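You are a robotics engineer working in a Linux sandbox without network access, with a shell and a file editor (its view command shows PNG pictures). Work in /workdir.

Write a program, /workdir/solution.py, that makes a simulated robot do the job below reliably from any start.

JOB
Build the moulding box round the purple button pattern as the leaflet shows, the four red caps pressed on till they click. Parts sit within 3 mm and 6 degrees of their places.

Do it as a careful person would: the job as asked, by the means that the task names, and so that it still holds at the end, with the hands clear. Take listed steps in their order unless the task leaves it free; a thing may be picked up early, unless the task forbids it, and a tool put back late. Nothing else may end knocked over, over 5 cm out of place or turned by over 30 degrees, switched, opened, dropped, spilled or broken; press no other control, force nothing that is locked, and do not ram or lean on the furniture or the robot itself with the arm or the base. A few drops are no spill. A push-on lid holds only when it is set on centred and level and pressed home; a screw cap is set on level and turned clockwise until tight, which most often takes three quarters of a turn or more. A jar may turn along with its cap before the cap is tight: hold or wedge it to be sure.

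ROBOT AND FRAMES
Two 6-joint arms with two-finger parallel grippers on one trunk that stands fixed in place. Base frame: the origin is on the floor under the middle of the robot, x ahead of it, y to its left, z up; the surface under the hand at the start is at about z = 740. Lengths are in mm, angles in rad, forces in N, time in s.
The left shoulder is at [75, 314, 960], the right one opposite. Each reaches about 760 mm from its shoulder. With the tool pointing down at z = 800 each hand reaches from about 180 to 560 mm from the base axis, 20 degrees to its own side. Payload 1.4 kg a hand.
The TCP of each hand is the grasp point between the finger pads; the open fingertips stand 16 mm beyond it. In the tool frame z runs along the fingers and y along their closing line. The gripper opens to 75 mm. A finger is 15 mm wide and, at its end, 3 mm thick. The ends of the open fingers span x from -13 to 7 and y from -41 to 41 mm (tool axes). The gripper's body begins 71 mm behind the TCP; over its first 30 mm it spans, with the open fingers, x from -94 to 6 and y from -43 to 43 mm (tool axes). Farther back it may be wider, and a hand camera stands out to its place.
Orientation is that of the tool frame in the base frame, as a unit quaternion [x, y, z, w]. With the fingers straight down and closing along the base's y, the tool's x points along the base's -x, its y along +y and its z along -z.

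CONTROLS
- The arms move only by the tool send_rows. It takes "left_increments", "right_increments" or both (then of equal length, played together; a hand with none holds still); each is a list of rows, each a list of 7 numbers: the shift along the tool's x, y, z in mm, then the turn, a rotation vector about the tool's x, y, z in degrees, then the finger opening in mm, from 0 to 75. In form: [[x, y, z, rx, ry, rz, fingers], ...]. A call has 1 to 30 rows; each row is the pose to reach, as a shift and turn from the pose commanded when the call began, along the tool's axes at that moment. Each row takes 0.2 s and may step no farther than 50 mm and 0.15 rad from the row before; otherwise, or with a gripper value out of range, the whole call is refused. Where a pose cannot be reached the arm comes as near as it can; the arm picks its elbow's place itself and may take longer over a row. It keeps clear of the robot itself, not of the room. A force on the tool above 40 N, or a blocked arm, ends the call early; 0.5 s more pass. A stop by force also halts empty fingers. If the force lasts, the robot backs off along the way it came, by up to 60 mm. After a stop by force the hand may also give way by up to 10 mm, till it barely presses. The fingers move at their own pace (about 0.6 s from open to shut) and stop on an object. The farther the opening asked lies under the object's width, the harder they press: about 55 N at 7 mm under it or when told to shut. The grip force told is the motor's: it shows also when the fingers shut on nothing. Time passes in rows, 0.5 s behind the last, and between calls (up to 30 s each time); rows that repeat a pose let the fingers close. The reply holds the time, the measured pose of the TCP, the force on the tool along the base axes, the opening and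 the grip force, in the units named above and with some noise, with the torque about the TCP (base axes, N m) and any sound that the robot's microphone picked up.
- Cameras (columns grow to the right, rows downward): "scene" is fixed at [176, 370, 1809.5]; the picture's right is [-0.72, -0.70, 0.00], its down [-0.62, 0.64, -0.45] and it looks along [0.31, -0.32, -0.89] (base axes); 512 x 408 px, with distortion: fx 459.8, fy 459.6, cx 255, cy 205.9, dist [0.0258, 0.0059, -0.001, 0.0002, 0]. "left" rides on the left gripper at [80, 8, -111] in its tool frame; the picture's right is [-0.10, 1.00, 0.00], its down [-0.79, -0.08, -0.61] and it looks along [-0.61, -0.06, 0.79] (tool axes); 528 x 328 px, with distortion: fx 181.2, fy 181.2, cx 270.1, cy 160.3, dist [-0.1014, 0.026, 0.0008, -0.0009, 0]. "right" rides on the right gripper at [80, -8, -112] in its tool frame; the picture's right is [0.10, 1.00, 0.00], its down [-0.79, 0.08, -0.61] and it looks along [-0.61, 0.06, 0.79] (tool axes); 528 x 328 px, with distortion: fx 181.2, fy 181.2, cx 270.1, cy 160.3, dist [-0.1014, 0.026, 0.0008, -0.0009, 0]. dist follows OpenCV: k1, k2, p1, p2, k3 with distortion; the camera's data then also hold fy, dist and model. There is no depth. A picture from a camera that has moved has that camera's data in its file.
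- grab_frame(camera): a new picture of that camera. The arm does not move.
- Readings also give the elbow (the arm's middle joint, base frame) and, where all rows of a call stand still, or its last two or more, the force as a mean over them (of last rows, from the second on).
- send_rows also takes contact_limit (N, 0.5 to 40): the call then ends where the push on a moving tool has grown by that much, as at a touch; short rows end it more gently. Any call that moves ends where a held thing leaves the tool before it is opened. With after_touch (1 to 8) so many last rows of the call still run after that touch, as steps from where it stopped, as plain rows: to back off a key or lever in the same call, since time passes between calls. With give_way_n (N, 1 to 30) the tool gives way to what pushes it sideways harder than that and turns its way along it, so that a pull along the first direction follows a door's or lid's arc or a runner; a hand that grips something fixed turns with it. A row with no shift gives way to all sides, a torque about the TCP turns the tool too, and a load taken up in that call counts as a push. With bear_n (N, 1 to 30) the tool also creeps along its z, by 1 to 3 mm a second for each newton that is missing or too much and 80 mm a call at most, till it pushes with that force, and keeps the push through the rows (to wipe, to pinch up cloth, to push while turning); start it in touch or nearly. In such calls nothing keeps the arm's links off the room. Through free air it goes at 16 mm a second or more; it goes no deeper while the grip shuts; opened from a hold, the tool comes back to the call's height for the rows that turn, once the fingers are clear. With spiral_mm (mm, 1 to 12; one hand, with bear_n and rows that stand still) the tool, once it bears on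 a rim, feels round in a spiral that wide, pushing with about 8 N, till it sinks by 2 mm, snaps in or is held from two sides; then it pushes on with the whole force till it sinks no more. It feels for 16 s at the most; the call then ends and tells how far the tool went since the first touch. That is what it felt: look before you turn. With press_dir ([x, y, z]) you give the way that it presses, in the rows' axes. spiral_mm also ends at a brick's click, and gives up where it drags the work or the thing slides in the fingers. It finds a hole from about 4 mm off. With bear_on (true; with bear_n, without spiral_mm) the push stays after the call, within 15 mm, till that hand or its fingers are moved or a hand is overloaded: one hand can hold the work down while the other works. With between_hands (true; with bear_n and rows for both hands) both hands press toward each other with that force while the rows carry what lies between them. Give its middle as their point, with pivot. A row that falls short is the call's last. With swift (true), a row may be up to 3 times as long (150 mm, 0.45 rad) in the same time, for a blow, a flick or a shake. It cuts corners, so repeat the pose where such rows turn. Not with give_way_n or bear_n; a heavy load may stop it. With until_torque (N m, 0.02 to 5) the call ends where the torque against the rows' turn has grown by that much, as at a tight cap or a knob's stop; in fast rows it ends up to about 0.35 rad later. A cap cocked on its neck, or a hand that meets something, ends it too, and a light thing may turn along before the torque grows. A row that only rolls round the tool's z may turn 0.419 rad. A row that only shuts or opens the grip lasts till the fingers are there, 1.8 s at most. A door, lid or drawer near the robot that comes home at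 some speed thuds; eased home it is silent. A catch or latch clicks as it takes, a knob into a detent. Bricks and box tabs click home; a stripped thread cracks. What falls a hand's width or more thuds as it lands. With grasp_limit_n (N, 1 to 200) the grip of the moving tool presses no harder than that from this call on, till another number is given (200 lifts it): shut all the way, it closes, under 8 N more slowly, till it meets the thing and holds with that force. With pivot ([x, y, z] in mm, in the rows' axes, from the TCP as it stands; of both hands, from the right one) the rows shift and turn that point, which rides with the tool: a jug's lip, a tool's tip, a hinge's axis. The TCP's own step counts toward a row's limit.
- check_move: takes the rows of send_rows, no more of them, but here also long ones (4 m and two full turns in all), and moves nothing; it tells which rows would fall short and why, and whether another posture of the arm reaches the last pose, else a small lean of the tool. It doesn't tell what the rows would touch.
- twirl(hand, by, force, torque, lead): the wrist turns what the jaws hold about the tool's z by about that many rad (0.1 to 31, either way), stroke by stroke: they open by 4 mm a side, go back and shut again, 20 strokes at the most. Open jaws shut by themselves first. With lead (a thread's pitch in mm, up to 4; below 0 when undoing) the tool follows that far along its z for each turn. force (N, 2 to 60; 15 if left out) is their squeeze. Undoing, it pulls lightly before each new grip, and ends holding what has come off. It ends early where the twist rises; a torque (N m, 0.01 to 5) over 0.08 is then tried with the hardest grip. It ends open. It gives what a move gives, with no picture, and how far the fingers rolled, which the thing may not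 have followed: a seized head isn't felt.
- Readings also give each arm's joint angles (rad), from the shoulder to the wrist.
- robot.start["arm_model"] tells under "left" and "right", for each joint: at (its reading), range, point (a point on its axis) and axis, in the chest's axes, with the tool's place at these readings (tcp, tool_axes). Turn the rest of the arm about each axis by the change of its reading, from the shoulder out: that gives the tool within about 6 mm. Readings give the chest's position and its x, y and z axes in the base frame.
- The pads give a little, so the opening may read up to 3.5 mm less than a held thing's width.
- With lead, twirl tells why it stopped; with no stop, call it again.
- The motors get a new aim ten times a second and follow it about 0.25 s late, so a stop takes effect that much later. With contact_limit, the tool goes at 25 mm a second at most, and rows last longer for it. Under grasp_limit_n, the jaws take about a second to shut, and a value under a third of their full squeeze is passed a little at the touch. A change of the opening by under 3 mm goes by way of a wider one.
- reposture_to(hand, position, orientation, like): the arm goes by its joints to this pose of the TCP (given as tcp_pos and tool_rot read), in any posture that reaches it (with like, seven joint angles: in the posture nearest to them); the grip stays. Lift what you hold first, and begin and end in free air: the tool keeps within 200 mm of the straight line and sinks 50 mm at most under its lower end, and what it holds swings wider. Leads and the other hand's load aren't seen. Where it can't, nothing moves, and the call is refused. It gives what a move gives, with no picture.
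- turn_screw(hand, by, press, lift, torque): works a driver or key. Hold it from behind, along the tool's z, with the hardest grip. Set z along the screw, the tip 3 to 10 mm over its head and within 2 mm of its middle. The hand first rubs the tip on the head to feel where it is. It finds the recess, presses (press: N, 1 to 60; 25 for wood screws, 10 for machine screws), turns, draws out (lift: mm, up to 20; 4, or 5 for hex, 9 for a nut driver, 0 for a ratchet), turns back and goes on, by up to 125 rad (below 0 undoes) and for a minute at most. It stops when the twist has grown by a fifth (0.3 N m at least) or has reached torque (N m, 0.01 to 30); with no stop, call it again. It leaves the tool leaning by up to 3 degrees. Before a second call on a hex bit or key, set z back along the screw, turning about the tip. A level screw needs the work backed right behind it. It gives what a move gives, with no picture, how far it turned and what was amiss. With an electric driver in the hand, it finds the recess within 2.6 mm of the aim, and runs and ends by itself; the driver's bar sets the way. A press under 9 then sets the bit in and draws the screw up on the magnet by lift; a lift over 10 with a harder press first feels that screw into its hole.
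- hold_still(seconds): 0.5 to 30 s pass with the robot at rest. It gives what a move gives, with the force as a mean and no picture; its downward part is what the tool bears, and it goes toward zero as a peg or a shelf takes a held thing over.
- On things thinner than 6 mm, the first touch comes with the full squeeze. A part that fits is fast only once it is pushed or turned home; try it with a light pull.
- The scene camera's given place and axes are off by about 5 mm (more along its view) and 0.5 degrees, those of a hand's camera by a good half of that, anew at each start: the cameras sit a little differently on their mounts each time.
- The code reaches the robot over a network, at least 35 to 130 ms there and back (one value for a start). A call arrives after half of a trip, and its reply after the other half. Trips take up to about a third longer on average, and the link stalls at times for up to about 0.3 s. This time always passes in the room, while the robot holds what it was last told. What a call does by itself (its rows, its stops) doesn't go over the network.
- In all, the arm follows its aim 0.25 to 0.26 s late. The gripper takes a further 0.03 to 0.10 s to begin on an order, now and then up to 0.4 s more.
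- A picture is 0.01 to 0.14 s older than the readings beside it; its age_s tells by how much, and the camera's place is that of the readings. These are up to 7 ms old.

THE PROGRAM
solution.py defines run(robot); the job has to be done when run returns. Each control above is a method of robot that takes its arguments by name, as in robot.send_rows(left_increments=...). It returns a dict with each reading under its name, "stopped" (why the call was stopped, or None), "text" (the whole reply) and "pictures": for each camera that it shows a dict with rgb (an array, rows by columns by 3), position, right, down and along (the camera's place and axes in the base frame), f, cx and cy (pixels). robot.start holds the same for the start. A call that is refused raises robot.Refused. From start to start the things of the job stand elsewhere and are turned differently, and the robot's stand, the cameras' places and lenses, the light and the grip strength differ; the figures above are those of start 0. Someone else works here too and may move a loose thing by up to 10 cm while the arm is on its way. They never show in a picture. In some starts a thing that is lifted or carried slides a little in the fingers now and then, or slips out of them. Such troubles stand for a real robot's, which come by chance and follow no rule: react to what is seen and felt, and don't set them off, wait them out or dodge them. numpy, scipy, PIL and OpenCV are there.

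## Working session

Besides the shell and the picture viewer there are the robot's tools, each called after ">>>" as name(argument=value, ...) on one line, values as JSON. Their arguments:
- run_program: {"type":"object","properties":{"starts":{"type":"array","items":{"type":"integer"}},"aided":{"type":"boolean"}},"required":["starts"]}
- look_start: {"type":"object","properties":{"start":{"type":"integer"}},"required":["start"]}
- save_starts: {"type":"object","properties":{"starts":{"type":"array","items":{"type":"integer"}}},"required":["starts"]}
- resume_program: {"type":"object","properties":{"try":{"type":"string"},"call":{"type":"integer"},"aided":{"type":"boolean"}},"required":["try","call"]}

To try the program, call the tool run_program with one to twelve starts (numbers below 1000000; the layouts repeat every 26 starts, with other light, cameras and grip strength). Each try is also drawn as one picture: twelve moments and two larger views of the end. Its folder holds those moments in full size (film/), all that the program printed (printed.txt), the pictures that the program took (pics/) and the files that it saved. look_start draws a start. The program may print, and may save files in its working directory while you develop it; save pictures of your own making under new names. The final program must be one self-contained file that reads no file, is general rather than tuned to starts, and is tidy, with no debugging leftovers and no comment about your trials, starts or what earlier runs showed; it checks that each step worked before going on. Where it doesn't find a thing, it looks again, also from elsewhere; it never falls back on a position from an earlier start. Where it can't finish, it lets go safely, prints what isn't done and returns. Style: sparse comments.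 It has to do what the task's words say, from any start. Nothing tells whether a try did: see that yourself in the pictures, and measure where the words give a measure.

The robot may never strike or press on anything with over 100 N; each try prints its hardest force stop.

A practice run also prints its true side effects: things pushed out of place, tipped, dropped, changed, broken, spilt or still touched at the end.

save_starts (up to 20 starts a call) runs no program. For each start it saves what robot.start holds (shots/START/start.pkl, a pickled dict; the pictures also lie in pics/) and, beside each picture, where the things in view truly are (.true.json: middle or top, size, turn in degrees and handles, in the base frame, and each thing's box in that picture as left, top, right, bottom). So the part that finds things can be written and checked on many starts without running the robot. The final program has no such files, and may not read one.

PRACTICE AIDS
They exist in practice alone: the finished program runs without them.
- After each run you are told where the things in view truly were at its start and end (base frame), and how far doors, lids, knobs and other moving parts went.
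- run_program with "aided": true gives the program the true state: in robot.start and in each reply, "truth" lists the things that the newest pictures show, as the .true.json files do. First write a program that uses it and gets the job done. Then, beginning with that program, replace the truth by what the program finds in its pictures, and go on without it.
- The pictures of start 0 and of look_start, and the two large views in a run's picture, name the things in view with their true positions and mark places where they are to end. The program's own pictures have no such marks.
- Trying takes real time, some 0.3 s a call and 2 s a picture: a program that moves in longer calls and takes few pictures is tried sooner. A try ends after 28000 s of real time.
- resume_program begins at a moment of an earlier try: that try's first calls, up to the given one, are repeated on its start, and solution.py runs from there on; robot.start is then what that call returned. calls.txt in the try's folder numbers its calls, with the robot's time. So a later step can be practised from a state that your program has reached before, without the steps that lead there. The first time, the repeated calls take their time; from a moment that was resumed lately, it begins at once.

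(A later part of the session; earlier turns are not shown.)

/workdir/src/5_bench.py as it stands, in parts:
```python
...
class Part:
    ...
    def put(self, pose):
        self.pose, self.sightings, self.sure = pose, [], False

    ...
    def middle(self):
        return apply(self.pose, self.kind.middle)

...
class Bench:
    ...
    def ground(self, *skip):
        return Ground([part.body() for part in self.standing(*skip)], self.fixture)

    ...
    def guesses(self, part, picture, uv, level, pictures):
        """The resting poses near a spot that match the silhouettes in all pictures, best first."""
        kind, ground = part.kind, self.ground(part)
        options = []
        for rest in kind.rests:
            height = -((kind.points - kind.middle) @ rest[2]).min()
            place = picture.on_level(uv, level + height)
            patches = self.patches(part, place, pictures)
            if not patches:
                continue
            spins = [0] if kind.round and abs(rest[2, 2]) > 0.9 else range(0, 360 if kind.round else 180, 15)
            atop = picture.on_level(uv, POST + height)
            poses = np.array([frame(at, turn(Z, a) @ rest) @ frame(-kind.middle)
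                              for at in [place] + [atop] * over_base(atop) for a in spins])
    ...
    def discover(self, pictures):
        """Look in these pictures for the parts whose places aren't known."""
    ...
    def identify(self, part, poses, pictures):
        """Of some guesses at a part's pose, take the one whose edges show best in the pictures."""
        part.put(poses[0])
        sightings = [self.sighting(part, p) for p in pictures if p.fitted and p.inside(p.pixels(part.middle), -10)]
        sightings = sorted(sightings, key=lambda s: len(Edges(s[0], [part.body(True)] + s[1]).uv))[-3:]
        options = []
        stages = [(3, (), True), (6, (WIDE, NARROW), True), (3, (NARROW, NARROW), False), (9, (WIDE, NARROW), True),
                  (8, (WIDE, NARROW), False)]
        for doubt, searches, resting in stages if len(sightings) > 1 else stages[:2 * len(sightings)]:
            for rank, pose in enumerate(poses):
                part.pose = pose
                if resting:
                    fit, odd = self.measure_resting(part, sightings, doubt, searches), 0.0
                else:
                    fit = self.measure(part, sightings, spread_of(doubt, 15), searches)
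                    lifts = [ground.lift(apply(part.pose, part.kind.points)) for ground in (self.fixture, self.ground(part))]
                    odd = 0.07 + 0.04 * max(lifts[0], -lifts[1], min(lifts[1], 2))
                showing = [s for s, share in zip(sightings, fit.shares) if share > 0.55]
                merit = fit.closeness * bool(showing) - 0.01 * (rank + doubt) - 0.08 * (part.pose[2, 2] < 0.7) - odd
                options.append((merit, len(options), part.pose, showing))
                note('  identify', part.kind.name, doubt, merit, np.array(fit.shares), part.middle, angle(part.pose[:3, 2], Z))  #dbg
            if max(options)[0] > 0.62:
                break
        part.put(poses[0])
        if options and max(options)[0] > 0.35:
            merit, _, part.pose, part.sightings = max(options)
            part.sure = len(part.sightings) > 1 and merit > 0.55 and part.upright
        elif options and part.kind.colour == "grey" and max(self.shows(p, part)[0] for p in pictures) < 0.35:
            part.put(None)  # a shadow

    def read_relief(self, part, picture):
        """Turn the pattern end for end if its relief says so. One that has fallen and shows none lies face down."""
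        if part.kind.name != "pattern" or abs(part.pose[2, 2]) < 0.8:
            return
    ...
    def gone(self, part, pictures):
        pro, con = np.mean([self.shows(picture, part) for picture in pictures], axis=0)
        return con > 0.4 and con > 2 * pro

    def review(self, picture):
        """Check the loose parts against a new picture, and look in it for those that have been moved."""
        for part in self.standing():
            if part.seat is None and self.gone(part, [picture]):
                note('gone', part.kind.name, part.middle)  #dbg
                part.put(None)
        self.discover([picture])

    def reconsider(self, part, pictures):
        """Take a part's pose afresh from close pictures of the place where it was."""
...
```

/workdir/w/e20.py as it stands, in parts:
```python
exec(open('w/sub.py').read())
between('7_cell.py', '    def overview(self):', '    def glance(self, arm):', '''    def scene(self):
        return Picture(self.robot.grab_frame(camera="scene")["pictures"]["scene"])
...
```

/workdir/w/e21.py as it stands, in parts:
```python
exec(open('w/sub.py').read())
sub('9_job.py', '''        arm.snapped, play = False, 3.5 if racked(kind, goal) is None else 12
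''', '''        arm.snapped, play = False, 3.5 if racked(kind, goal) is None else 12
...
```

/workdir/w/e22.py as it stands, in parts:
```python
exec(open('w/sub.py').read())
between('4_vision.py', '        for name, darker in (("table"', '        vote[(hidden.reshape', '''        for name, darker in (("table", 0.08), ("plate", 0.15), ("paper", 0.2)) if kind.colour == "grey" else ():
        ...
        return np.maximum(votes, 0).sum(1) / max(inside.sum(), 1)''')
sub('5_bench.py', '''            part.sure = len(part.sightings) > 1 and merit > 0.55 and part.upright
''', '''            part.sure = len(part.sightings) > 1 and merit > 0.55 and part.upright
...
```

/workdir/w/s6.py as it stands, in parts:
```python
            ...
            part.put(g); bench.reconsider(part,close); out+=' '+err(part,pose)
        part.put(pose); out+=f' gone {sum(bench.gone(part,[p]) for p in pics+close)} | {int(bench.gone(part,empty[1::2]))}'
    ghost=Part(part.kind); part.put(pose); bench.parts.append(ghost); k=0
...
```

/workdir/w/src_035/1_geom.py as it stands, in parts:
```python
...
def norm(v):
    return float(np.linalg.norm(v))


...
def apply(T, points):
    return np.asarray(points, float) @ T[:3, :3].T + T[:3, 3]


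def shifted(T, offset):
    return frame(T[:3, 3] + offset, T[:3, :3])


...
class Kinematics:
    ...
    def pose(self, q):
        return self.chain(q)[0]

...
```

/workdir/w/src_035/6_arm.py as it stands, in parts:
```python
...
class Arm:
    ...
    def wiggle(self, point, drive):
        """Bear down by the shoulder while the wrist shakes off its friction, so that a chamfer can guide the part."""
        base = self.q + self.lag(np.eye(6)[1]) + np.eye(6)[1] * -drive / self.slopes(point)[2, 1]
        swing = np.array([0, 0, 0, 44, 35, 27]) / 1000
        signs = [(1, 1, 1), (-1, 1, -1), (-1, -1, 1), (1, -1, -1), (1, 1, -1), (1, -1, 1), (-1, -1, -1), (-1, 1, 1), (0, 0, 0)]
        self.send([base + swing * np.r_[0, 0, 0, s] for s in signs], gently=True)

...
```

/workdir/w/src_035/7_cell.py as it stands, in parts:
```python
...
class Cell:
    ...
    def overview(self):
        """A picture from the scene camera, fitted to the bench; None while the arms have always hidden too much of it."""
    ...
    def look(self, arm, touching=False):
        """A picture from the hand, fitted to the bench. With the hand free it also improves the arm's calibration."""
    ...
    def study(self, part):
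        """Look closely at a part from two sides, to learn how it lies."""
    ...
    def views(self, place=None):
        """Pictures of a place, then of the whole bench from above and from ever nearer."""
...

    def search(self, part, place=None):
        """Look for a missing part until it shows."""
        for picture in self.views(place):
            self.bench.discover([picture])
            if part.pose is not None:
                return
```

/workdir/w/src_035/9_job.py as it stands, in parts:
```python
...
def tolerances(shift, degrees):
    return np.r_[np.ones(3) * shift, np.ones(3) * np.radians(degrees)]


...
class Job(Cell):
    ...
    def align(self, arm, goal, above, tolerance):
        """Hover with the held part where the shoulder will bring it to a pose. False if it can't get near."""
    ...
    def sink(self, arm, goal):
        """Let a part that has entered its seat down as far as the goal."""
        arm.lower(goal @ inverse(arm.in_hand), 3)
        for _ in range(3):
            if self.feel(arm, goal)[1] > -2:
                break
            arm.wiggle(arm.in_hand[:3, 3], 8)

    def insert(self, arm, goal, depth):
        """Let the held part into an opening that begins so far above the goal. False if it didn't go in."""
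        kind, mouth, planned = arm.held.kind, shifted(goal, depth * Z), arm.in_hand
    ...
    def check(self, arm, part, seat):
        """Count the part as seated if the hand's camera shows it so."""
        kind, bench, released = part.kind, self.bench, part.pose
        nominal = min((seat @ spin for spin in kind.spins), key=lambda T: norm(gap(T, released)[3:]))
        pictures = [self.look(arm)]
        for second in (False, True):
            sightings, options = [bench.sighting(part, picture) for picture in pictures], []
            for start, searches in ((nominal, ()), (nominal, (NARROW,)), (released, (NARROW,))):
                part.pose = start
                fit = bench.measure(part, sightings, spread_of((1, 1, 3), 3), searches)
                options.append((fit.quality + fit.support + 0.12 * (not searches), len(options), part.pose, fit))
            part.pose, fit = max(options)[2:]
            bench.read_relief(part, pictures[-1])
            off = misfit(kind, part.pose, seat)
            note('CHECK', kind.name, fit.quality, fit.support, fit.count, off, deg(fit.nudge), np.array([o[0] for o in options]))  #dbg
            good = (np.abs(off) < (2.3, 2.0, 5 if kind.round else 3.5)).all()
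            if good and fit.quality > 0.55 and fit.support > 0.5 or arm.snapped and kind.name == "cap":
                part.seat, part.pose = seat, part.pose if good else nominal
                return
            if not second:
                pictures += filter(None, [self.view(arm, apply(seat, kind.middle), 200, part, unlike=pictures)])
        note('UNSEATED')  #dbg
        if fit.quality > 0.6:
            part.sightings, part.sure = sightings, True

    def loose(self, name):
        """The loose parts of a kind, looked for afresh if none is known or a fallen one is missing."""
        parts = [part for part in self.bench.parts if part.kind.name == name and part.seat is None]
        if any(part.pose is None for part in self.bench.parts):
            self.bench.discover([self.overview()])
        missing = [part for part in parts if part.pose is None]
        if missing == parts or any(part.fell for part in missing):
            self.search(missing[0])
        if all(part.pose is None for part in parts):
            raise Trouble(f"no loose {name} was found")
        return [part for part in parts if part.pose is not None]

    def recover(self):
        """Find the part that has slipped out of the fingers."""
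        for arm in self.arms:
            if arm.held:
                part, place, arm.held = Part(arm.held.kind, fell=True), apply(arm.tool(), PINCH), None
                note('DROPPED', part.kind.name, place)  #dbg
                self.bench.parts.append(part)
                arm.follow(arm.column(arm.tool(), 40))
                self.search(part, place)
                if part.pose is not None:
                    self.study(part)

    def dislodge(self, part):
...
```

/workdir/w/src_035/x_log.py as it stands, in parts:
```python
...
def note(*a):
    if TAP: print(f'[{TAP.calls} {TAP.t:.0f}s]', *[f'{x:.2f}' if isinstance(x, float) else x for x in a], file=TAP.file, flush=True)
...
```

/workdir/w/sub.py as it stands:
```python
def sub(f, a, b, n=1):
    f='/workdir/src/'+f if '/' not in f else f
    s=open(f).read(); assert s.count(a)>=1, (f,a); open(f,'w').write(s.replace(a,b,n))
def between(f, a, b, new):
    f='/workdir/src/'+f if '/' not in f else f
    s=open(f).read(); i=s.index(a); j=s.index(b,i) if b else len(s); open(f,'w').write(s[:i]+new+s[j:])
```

View /workdir/w/a.png

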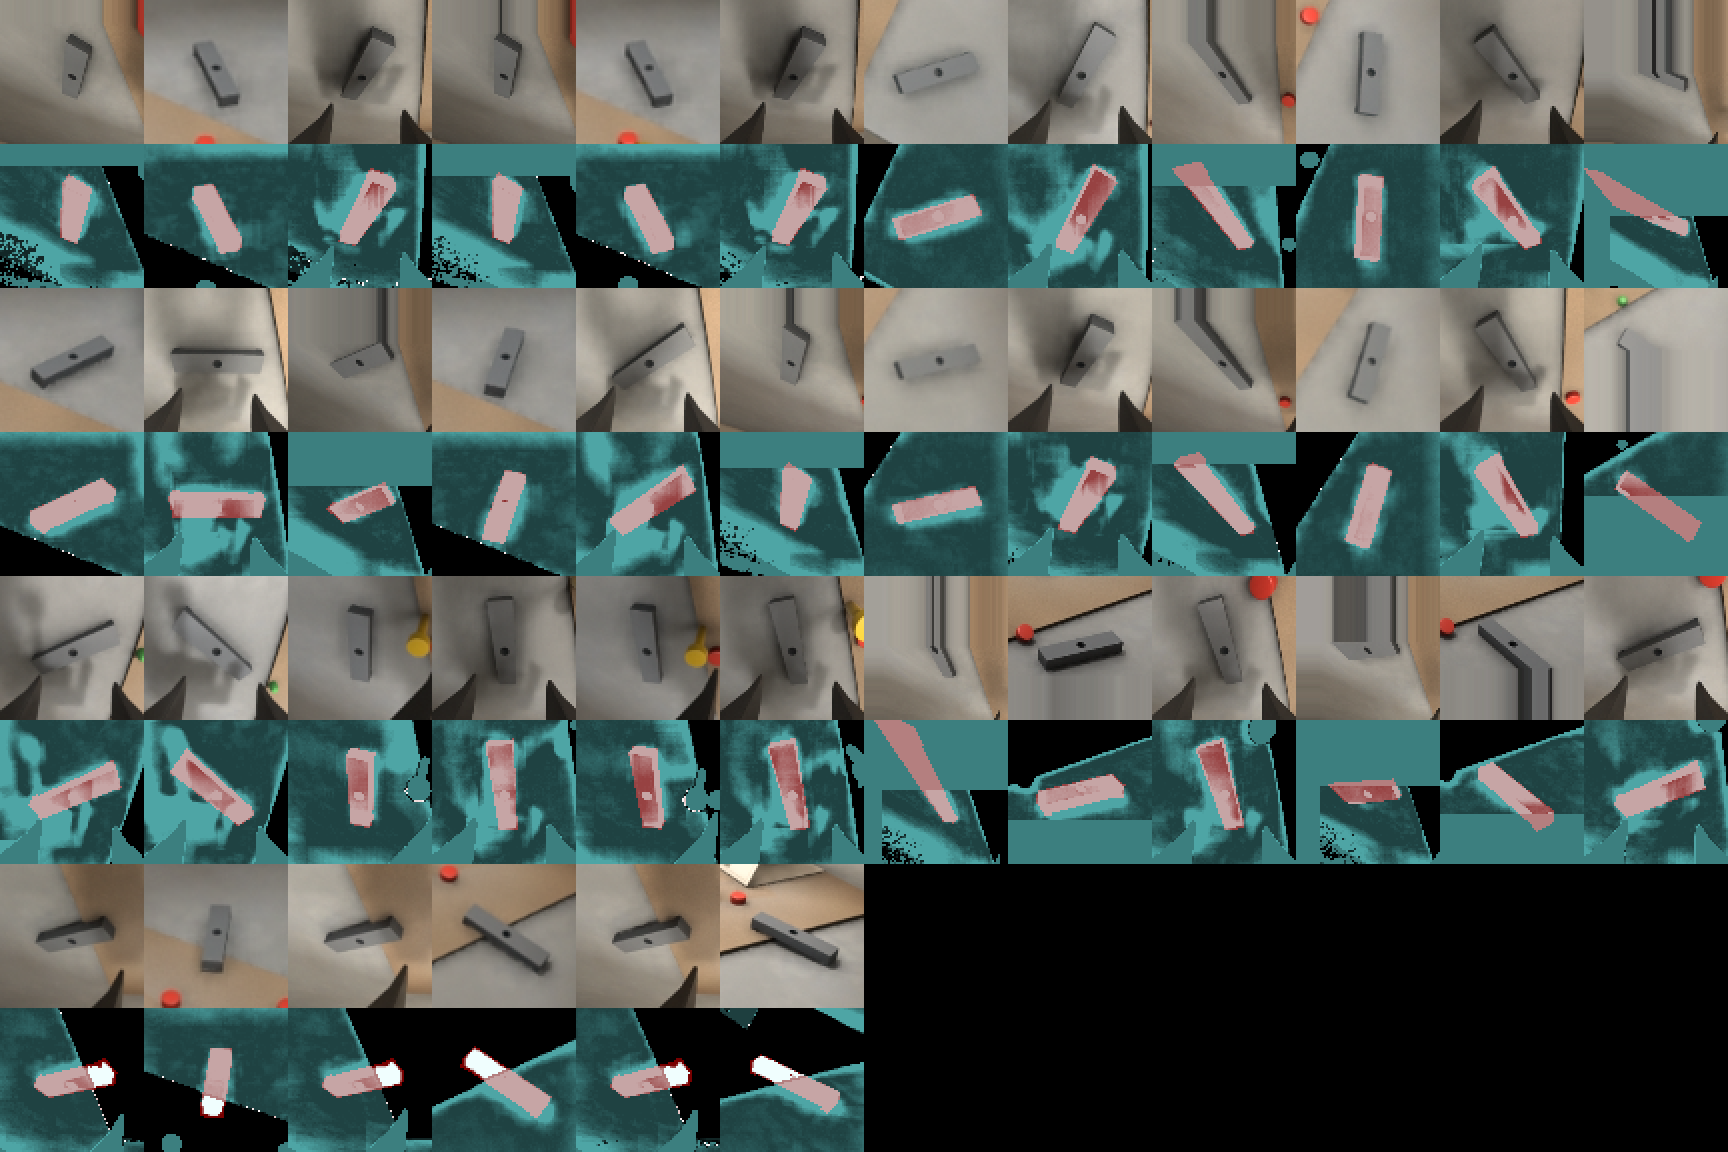

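```bash
cd /workdir; export OMP_NUM_THREADS=1; cat > w/e23.py <<'EOF'
exec(open('w/sub.py').read())
sub('5_bench.py', '''        kind, ground = part.kind, self.ground(part)
        options = []
        for rest in kind.rests:
''', '''        kind, ground, options = part.kind, self.ground(part), []
        steady = kind.name in ("pattern", "bridge") and not part.fell
        for rest in kind.rests[:1] if steady else kind.rests:
''')
between('7_cell.py', '    def search(self, part', None, '''    def search(self, part, place=None):
        """Look for a missing part until it shows, and bears a close look."""
        for picture in self.views(place):
            self.bench.discover([picture])
            if part.pose is not None:
                self.study(part)
            if part.pose is not None:
                return
''')
sub('9_job.py', '''                self.search(part, place)
                if part.pose is not None:
                    self.study(part)
''', '''                self.search(part, place)
''')
sub('9_job.py', '''                part.put(None)
                self.search(part, apply(pose, part.kind.middle))
        if part.pose is not None:
            self.study(part)
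''', '''                part.put(None)
                return self.search(part, apply(pose, part.kind.middle))
        self.study(part)
''')
between('9_job.py', '        if any(part.pose is None for part in self.bench.parts):', '        if all(part.pose is None', '''        missing = [part for part in parts if part.pose is None]
        if missing == parts or any(part.fell for part in missing):
            self.search(missing[0])
        elif any(part.pose is None for part in self.bench.parts):
            self.bench.discover([self.overview()])
''')
sub('9_job.py', '''        note('UNSEATED')  #dbg
''', '''        note('UNSEATED')  #dbg
        part.fell = True
''')
sub('w/s6.py', "{int(bench.gone(part,empty[1::2]))}'", "'; bench.reconsider(part,empty[:0:-2]); out+=str(part.pose is not None and part.middle.round())")
EOF
python3 w/e23.py; python3 w/s6.py; for a in "030_start11 pin" "035_start165 pin" "034_start158 pin"; do python3 w/s5.py $a; done
```

```text
036_start148:142 all   2/0   single    -      -      -      -     3/0   study   2/1     2/1   gone 0 | [  88. -391.    8.] 2
036_start148:210 all   1/0   single    -      -      -      -     3/1   study   1/0      -   gone 0 | [  88. -391.    8.] 3
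036_start156:95 all   0/0   single    -      -      -      -     8/0   study   1/0     1/0   gone 0 | [-144. -272.   12.] 3
036_start156:158 all   1/0   single    -      -      -     1/0     3/0   study   0/0     0/0   gone 0 | [-144. -272.   12.] 2
036_start159:94 all   1/0   single    -      -      -     1/0     6/2   study   0/0     0/0   gone 0 | [-131. -357.   12.] 2
036_start159:160 all   1/0   single    -      -      -     0/0     4/1   study   0/0     0/0   gone 0 | [-166. -344.   10.] 2
036_start160:94 all   1/1   single    -      -      -      -     8/4   study   0/1     0/1   gone 0 | [   6. -288.   12.] 2
036_start160:157 all   1/1   single   1/1     1/0     1/1      -     4/0   study   1/1     1/1   gone 0 | [   6. -288.   12.] 2
036_start164:97 all   2/0   single    -      -      -      -      -   study   2/1   gone 0 | [  46. -336.    9.] 1
036_start164:163 all   1/0   single    -      -      -     1/0      -   study   0/0     0/0   gone 0 | [  46. -336.    9.] 2
036_start167:95 all   1/0   single    -      -      -      -   study   1/1   gone 0 | [  33. -320.    9.] 1
036_start167:160 all   1/0   single    -      -      -      -   study   1/1   gone 0 | [  33. -320.    9.] 2
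036_start170:94 all   1/0   single    -      -      -      -    18/0   study   1/1     1/1   gone 0 | [  90. -317.   10.] 2
036_start170:158 all   1/1   single    -      -      -     1/0     9/3   study   1/1     1/1   gone 0 | [  90. -317.   10.] 2
028_start96:35 all   0/1   single    -     0/1     0/1     2/2     5/1   1
029_start122:35 all   0/1   single    -     1/1     0/1      -     7/7   G[-164. -316.   12.] 1
034_start174:35 all   0/1   single    -     1/1     0/1      -    10/6   1
[-121.   -364.     52.01] 0.0
[[0.   0.34 0.7  0.73 0.75]
 [0.   0.45 0.   0.02 0.01]]
2 [ -76.42 -548.17    0.  ] [array([-121.89, -363.67,   52.01])]
7 [ -83.05 -379.36    0.  ] [array([-120.55, -363.48,   52.01])]
8 [ -84.19 -332.61    0.  ] [array([-120.76, -363.72,   52.01])]
[  86.   -171.     52.01] 0.0
[[0.36 0.69 0.   0.72 0.16 0.16 0.1  0.08 0.71]
 [0.01 0.   0.   0.01 0.06 0.   0.13 0.03 0.01]]
1 [ 145.96 -280.3     0.  ] []
3 [ 164.43 -279.88    0.  ] [array([  86.92, -171.6 ,   52.01])]
8 [ 130.26 -219.06    0.  ] [array([  87.34, -171.66,   52.01])]
[-123.   -350.     52.01] 0.0
[[0.49 0.53 0.54 0.76 0.75]
 [0.   0.03 0.   0.01 0.  ]]
2 [ -89.12 -463.25    0.  ] [array([-122.41, -349.38,   52.01])]
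6 [ -87.22 -382.67    0.  ] [array([-122.84, -348.1 ,   52.01])]
7 [ -76.07 -355.23    0.  ] [array([-123.09, -349.85,   52.01])]
8 [ -85.45 -275.57    0.  ] [array([-122.3 , -348.71,   52.01])]
```

```bash
cd /workdir; cat > w/e24.py <<'EOF'
exec(open('w/sub.py').read())
sub('9_job.py', '''            arm.wiggle(arm.in_hand[:3, 3], 8)
''', '''            arm.wiggle(arm.in_hand[:3, 3], 8)
        if arm.held.kind.name == "pin":  # the bridge has play and goes along with it
            self.align(arm, shifted(goal, 2 * Z), None, tolerances((0.6, 0.6, 2.5), (2, 2, 20)))
''')
sub('5_bench.py', '''            if part.seat is None and self.gone(part, [picture]):''', '''            if part.seat is None and norm(part.middle - picture.pose[:3, 3]) < 400 and self.gone(part, [picture]):''')
sub('5_bench.py', 'Check the loose parts against', 'Check the loose parts nearby against')
EOF
python3 w/e24.py; sh w/s.sh 035_start163 60 330 | cut -c1-110 | head -32; sh w/s.sh 035_start163 560 720 | cut -c1-110| grep -A14 "= bridge"; sh w/s.sh 035_start169 250 420 | cut -c1-110 | grep -A16 "= short" | tail -24
```

```text
[62 123s] shut 0.48 53.00 54
[65 125s] DELIVER True [ 0.   0.  15.3] tilt 0.00 lean 41.92 depth 4.70
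[90 157s] PECK 0 0 0 read [-0.78  0.08 -4.95]
[92 158s] FEEL [-0.06  0.13 -4.26  0.07  0.15 -0.07] read [-0.57  0.12 -4.4 ]
[96 162s] CHECK pattern 1.00 0.96 90 [ 0.16 -0.74  0.38] [-0.16  0.01 -0.74 -0.29 -0.21  0.12] [2.08 1.96 1.96
[96 162s] ===== cone
[96 162s] FETCH cone left 0.30 [-129.64 -165.63    9.93] lean 12.03 opening 34 rise 28.32
[109 192s] shut 0.41 14.40 16
[112 194s] DELIVER True [ 0. 54. 20.] tilt 0.00 lean 11.99 depth 6.80
[125 219s] PECK 0 0 0 read [-0.52  0.24 -6.91]
[127 220s] FEEL [-0.32 -0.31 -7.08  0.21  0.36 -0.03] read [-0.58 -0.42 -6.73]
[131 223s] CHECK cone 1.00 1.00 46 [0.42 0.15 1.09] [-0.25 -0.34  0.15 -1.08 -0.19  0.06] [2.12 2.   2.  ]
[131 223s] ===== cone
[131 223s] STUDY cone [-209.81  144.01    2.45]
[138 242s] FETCH cone left 2.00 [-209.23  143.65    1.47] lean 7.26 opening 23 rise 26.74
[146 255s] shut 1.20 14.60 16
[149 257s] DELIVER True [  0.   -54.    21.37] tilt 10.00 lean 48.94 depth 6.79
[161 274s] PECK 0 0 0 read [-0.63  0.8  -2.45]
[164 277s] FEEL [-0.07 -2.9  -1.45 -0.83 -0.08 -0.57] read [ 0.09 -2.1  -2.21]
[181 293s] PECK 0 0 0 read [-0.64  0.36 -1.67]
[184 297s] FEEL [-0.07 -2.67 -1.44 -0.7   0.02 -0.86] read [-0.52 -2.85 -1.64]
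[195 307s] PECK 1.50 0 0 read [-0.48  1.55 -1.91]
[198 310s] FEEL [ 0.83 -2.05 -1.3  -0.84 -0.09 -0.66] read [ 0.93 -2.   -1.27]
[208 320s] PECK -1.50 0 0 read [-0.98 -1.23 -2.71]
[211 324s] FEEL [ 0.72 -4.72 -1.64 -1.73 -0.13 -0.42] read [ 0.46 -4.21 -2.72]
[222 334s] PECK 0 1.20 0 read [-1.77 -0.28 -0.97]
[225 337s] FEEL [-0.21 -3.5  -1.37 -1.71 -0.56 -0.81] read [ 0.1  -3.58 -0.92]
[243 353s] PECK 0 -1.20 0 read [ 0.53  0.07 -1.74]
[246 357s] FEEL [ 1.61 -3.32 -1.48 -0.87  0.19 -0.9 ] read [ 1.55 -3.25 -1.33]
[247 359s] DELIVER False [ -95.   -220.      1.92] tilt 14.00 lean 44.94 depth 0
[259 377s] FETCH cone right 0.30 [ -91.26 -217.94   10.08] lean 23.99 opening 34 rise 29.10
[272 404s] shut 1.09 14.60 16
[588 810s] ===== bridge
[588 810s] FETCH bridge right 0.40 [  82.26 -369.31    8.47] lean 31.87 opening 48 rise 31.08
[601 831s] shut 0.56 29.10 30
[604 833s] DELIVER True [ 0.   0.  56.1] tilt 0.00 lean 35.48 depth 6.80
[615 847s] PECK 0 0 0 read [-1.2  -0.91 -1.97]
[618 850s] FEEL [-0.49  0.   -1.05 -0.03  0.55  0.09] read [-0.46 -0.37 -1.13]
[626 858s] PECK 0 0.80 0 read [-1.16 -0.93 -1.62]
[629 861s] FEEL [-0.51 -0.47 -1.06 -0.28  0.64  0.06] read [-0.41 -0.76 -0.93]
[636 867s] PECK 0 -0.80 0 read [-0.69  0.9  -0.92]
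[639 871s] FEEL [ 2.5   1.22 -0.8   0.2  -0.51 -0.06] read [ 2.18  1.5  -0.86]
[654 883s] PECK 0 0 0.90 read [-0.69 -0.29 -0.83]
[657 886s] FEEL [-0.26 -0.05 -0.97 -0.65  0.44  0.8 ] read [-0.38  0.1  -0.68]
[663 892s] PECK 0 0 -0.90 read [-0.77 -0.47 -6.37]
[665 892s] FEEL [-0.66 -0.16 -6.18 -0.15  0.58 -1.06] read [-0.78 -0.02 -5.9 ]
[669 897s] CHECK bridge 0.96 0.95 315 [ 0.28 -0.32  0.92] [-0.24 -0.14 -0.32 -0.28 -0.11 -0.87] [2.03 1.91 1.9
[347 442s] ===== short wall
[347 442s] FETCH short wall left 0.35 [-30.02 245.    23.78] lean 30.00 opening 24.00 rise 26.84
[360 465s] shut 1.13 5.30 6.00
[363 467s] DELIVER True [ 0. 68. 20.] tilt 0.00 lean 30.55 depth 48.00
[376 484s] PECK 0 0 0 read [-0.85  0.26 -5.55]
[378 485s] FEEL [-0.53 -0.24 -4.74 -0.11  0.81 -0.  ] read [-0.55  0.05 -4.79]
[381 490s] FEEL [ 0.19 -0.34  0.07  0.15  0.2   0.05] read [-0.2  -1.11 -0.17]
[385 494s] CHECK short wall 0.92 0.88 66 [1.32 0.15 3.21] [-0.06 -1.31  0.15 -3.19 -0.15  0.3 ] [1.92 1.81 1.8
[385 494s] ===== cap
[385 494s] FETCH cap right 0.40 [ -38.01 -272.76    6.98] lean 35.97 opening 46 rise 23.88
[400 522s] shut 0.28 26.70 28
[403 524s] DELIVER True [52. 68. 68.] tilt 0.00 lean 34.94 depth 6.80
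[415 541s] PECK 0 0 0 read [-0.17 -0.59 -4.59]
[418 544s] FEEL [ 0.63 -0.04 -5.62 -0.62  0.5  -0.21] read [ 0.83 -0.44 -5.35]
[420 548s] TEXT heard: snap | stopped in row 3 (right hand): the arm was blocked; the commanded pose is now th
```

```bash
cd /workdir; ls; ls src w | head -100; wc -l src/*; cat w/build.sh w/final.sh
```

```text
__pycache__
pics
runs
shots
solution.py
src
start0
w
src:
1_geom.py
2_shapes.py
3_kit.py
4_vision.py
5_bench.py
6_arm.py
7_cell.py
8_plan.py
9_job.py
x_log.py

w:
a.png
a0.png
a1.py
a13.png
a2.py
a3.py
b.png
ba.py
build.sh
c1.py
cases
d1.py
d2.py
d3.py
d4.py
d5.py
d6.py
dev.py
dims.py
dims2.py
e1.py
e10.py
e11.py
e12.py
e13.py
e14.py
e15.py
e16.py
e17.py
e18.py
e19.py
e2.py
e20.py
e21.py
e22.py
e23.py
e24.py
e3.py
e4.py
e5.py
e6.py
e7.py
e8.py
e9.py
ed.py
ed1.py
ed2.py
ends.py
f1.py
f2.py
f3.py
f4.py
final.sh
fit0.py
fric.py
g1.py
g2.py
g3.py
g4.py
j1.py
keys.pkl
kicks.npy
l1.py
l2.py
lag.pkl
layouts.pkl
located.pkl
m0.png
m1.png
m1.py
m2.png
mk.py
models0.py
mont.py
o1
o1.py
o1.txt
o2
o2.txt
old
p1.py
p2.py
p3.py
p4.py
p5.py
p6.py
p7.py
   199 src/1_geom.py
   173 src/2_shapes.py
   184 src/3_kit.py
   375 src/4_vision.py
   324 src/5_bench.py
   330 src/6_arm.py
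   177 src/7_cell.py
   344 src/8_plan.py
   422 src/9_job.py
    54 src/x_log.py
  2582 total
cat src/[1-8]_*.py src/x_log.py src/9_job.py $1 > solution.py; python3 -m py_compile solution.py && wc -l solution.py
cat src/[1-9]_*.py | grep -v '#dbg$' > solution.py; python3 -m py_compile solution.py && wc -l solution.py
```

```bash
cd /workdir; diff -ru w/src_035 src | head -300
```

```text
diff -ru w/src_035/4_vision.py src/4_vision.py
--- w/src_035/4_vision.py	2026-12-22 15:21:48.338114121 +0000
+++ src/4_vision.py	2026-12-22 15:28:42.633508338 +0000
@@ -349,9 +349,10 @@
         doubtful = cv2.dilate(np.uint8(alike), np.ones((3, 3))) > 0
         vote[doubtful] = np.minimum(vote[doubtful], 0)
         for name, darker in (("table", 0.08), ("plate", 0.15), ("paper", 0.2)) if kind.colour == "grey" else ():
-            light = sample(picture.features, uv)[made_of(stuff, name), 0]
-            if len(light):
-                vote[made_of(stuff, name)] += np.clip((np.median(light) - light - darker) * 4, -0.3, 0.3)
+            light, pale = sample(picture.features, uv)[..., 0], made_of(stuff, name)
+            if pale.any():
+                dip = cv2.morphologyEx(np.where(pale, light, np.median(light[pale])), cv2.MORPH_BLACKHAT, np.ones((19, 19)))
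+                vote[pale] += np.clip((dip[pale] - darker) * 6, -0.5, 0.3)
         vote[(hidden.reshape(vote.shape) & (vote < 0)) | ~picture.inside(uv, 0)] = 0
         self.vote = np.float32(vote)
 
@@ -368,6 +369,7 @@
         return np.array([np.vdot(self.vote, canvas) for canvas in self.silhouettes(poses)])
 
     def tally(self, pose):
-        """Shares of the silhouette that speak for the part and against it."""
-        votes = self.vote[next(self.silhouettes(pose[None])) > 0]
-        return np.array([np.maximum(votes, 0).sum(), np.maximum(-votes, 0).sum()]) / max(len(votes), 1)
+        """Shares of the silhouette that speak for the part and, its blurred rim aside, against it."""
+        inside = next(self.silhouettes(pose[None])) > 0
+        votes = np.array([self.vote[inside], -cv2.dilate(self.vote, np.ones((3, 3)))[inside]])
+        return np.maximum(votes, 0).sum(1) / max(inside.sum(), 1)
diff -ru w/src_035/5_bench.py src/5_bench.py
--- w/src_035/5_bench.py	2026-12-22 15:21:48.338083511 +0000
+++ src/5_bench.py	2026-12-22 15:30:55.822330992 +0000
@@ -162,9 +162,9 @@
 
     def guesses(self, part, picture, uv, level, pictures):
         """The resting poses near a spot that match the silhouettes in all pictures, best first."""
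-        kind, ground = part.kind, self.ground(part)
-        options = []
-        for rest in kind.rests:
+        kind, ground, options = part.kind, self.ground(part), []
+        steady = kind.name in ("pattern", "bridge") and not part.fell
+        for rest in kind.rests[:1] if steady else kind.rests:
             height = -((kind.points - kind.middle) @ rest[2]).min()
             place = picture.on_level(uv, level + height)
             patches = self.patches(part, place, pictures)
@@ -263,6 +263,8 @@
         if options and max(options)[0] > 0.35:
             merit, _, part.pose, part.sightings = max(options)
             part.sure = len(part.sightings) > 1 and merit > 0.55 and part.upright
+        elif options and part.kind.colour == "grey" and max(self.shows(p, part)[0] for p in pictures) < 0.35:
+            part.put(None)  # a shadow
 
     def read_relief(self, part, picture):
         """Turn the pattern end for end if its relief says so. One that has fallen and shows none lies face down."""
@@ -302,9 +304,9 @@
         return con > 0.4 and con > 2 * pro
 
     def review(self, picture):
-        """Check the loose parts against a new picture, and look in it for those that have been moved."""
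+        """Check the loose parts nearby against a new picture, and look in it for those that have been moved."""
         for part in self.standing():
-            if part.seat is None and self.gone(part, [picture]):
+            if part.seat is None and norm(part.middle - picture.pose[:3, 3]) < 400 and self.gone(part, [picture]):
                 note('gone', part.kind.name, part.middle)  #dbg
                 part.put(None)
         self.discover([picture])
diff -ru w/src_035/7_cell.py src/7_cell.py
--- w/src_035/7_cell.py	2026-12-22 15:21:48.338138871 +0000
+++ src/7_cell.py	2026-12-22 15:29:52.091873029 +0000
@@ -168,8 +168,10 @@
                 yield self.view(arm, np.r_[target + RNG.normal(size=2) * 40, 10], distance, width=75)
 
     def search(self, part, place=None):
-        """Look for a missing part until it shows."""
+        """Look for a missing part until it shows, and bears a close look."""
         for picture in self.views(place):
             self.bench.discover([picture])
             if part.pose is not None:
+                self.study(part)
+            if part.pose is not None:
                 return
diff -ru w/src_035/9_job.py src/9_job.py
--- w/src_035/9_job.py	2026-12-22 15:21:48.338239261 +0000
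+++ src/9_job.py	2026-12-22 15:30:55.822052792 +0000
@@ -204,6 +204,8 @@
             if self.feel(arm, goal)[1] > -2:
                 break
             arm.wiggle(arm.in_hand[:3, 3], 8)
+        if arm.held.kind.name == "pin":  # the bridge has play and goes along with it
+            self.align(arm, shifted(goal, 2 * Z), None, tolerances((0.6, 0.6, 2.5), (2, 2, 20)))
 
     def insert(self, arm, goal, depth):
         """Let the held part into an opening that begins so far above the goal. False if it didn't go in."""
@@ -305,17 +307,18 @@
             if not second:
                 pictures += filter(None, [self.view(arm, apply(seat, kind.middle), 200, part, unlike=pictures)])
         note('UNSEATED')  #dbg
+        part.fell = True
         if fit.quality > 0.6:
             part.sightings, part.sure = sightings, True
 
     def loose(self, name):
         """The loose parts of a kind, looked for afresh if none is known or a fallen one is missing."""
         parts = [part for part in self.bench.parts if part.kind.name == name and part.seat is None]
-        if any(part.pose is None for part in self.bench.parts):
-            self.bench.discover([self.overview()])
         missing = [part for part in parts if part.pose is None]
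         if missing == parts or any(part.fell for part in missing):
             self.search(missing[0])
+        elif any(part.pose is None for part in self.bench.parts):
+            self.bench.discover([self.overview()])
         if all(part.pose is None for part in parts):
             raise Trouble(f"no loose {name} was found")
         return [part for part in parts if part.pose is not None]
@@ -329,8 +332,6 @@
                 self.bench.parts.append(part)
                 arm.follow(arm.column(arm.tool(), 40))
                 self.search(part, place)
-                if part.pose is not None:
-                    self.study(part)
 
     def dislodge(self, part):
         """Look anew at a part that no grasp gets at; if that hasn't helped, push it with the shut fingers first."""
@@ -349,9 +350,8 @@
                 arm.slide(shifted(tools[-2], 8 * Z))
                 arm.follow(arm.column(arm.tool(), 30))
                 part.put(None)
-                self.search(part, apply(pose, part.kind.middle))
-        if part.pose is not None:
-            self.study(part)
+                return self.search(part, apply(pose, part.kind.middle))
+        self.study(part)
 
     def filled(self, seat):
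         return any(part.seat is seat for part in self.bench.parts)
```

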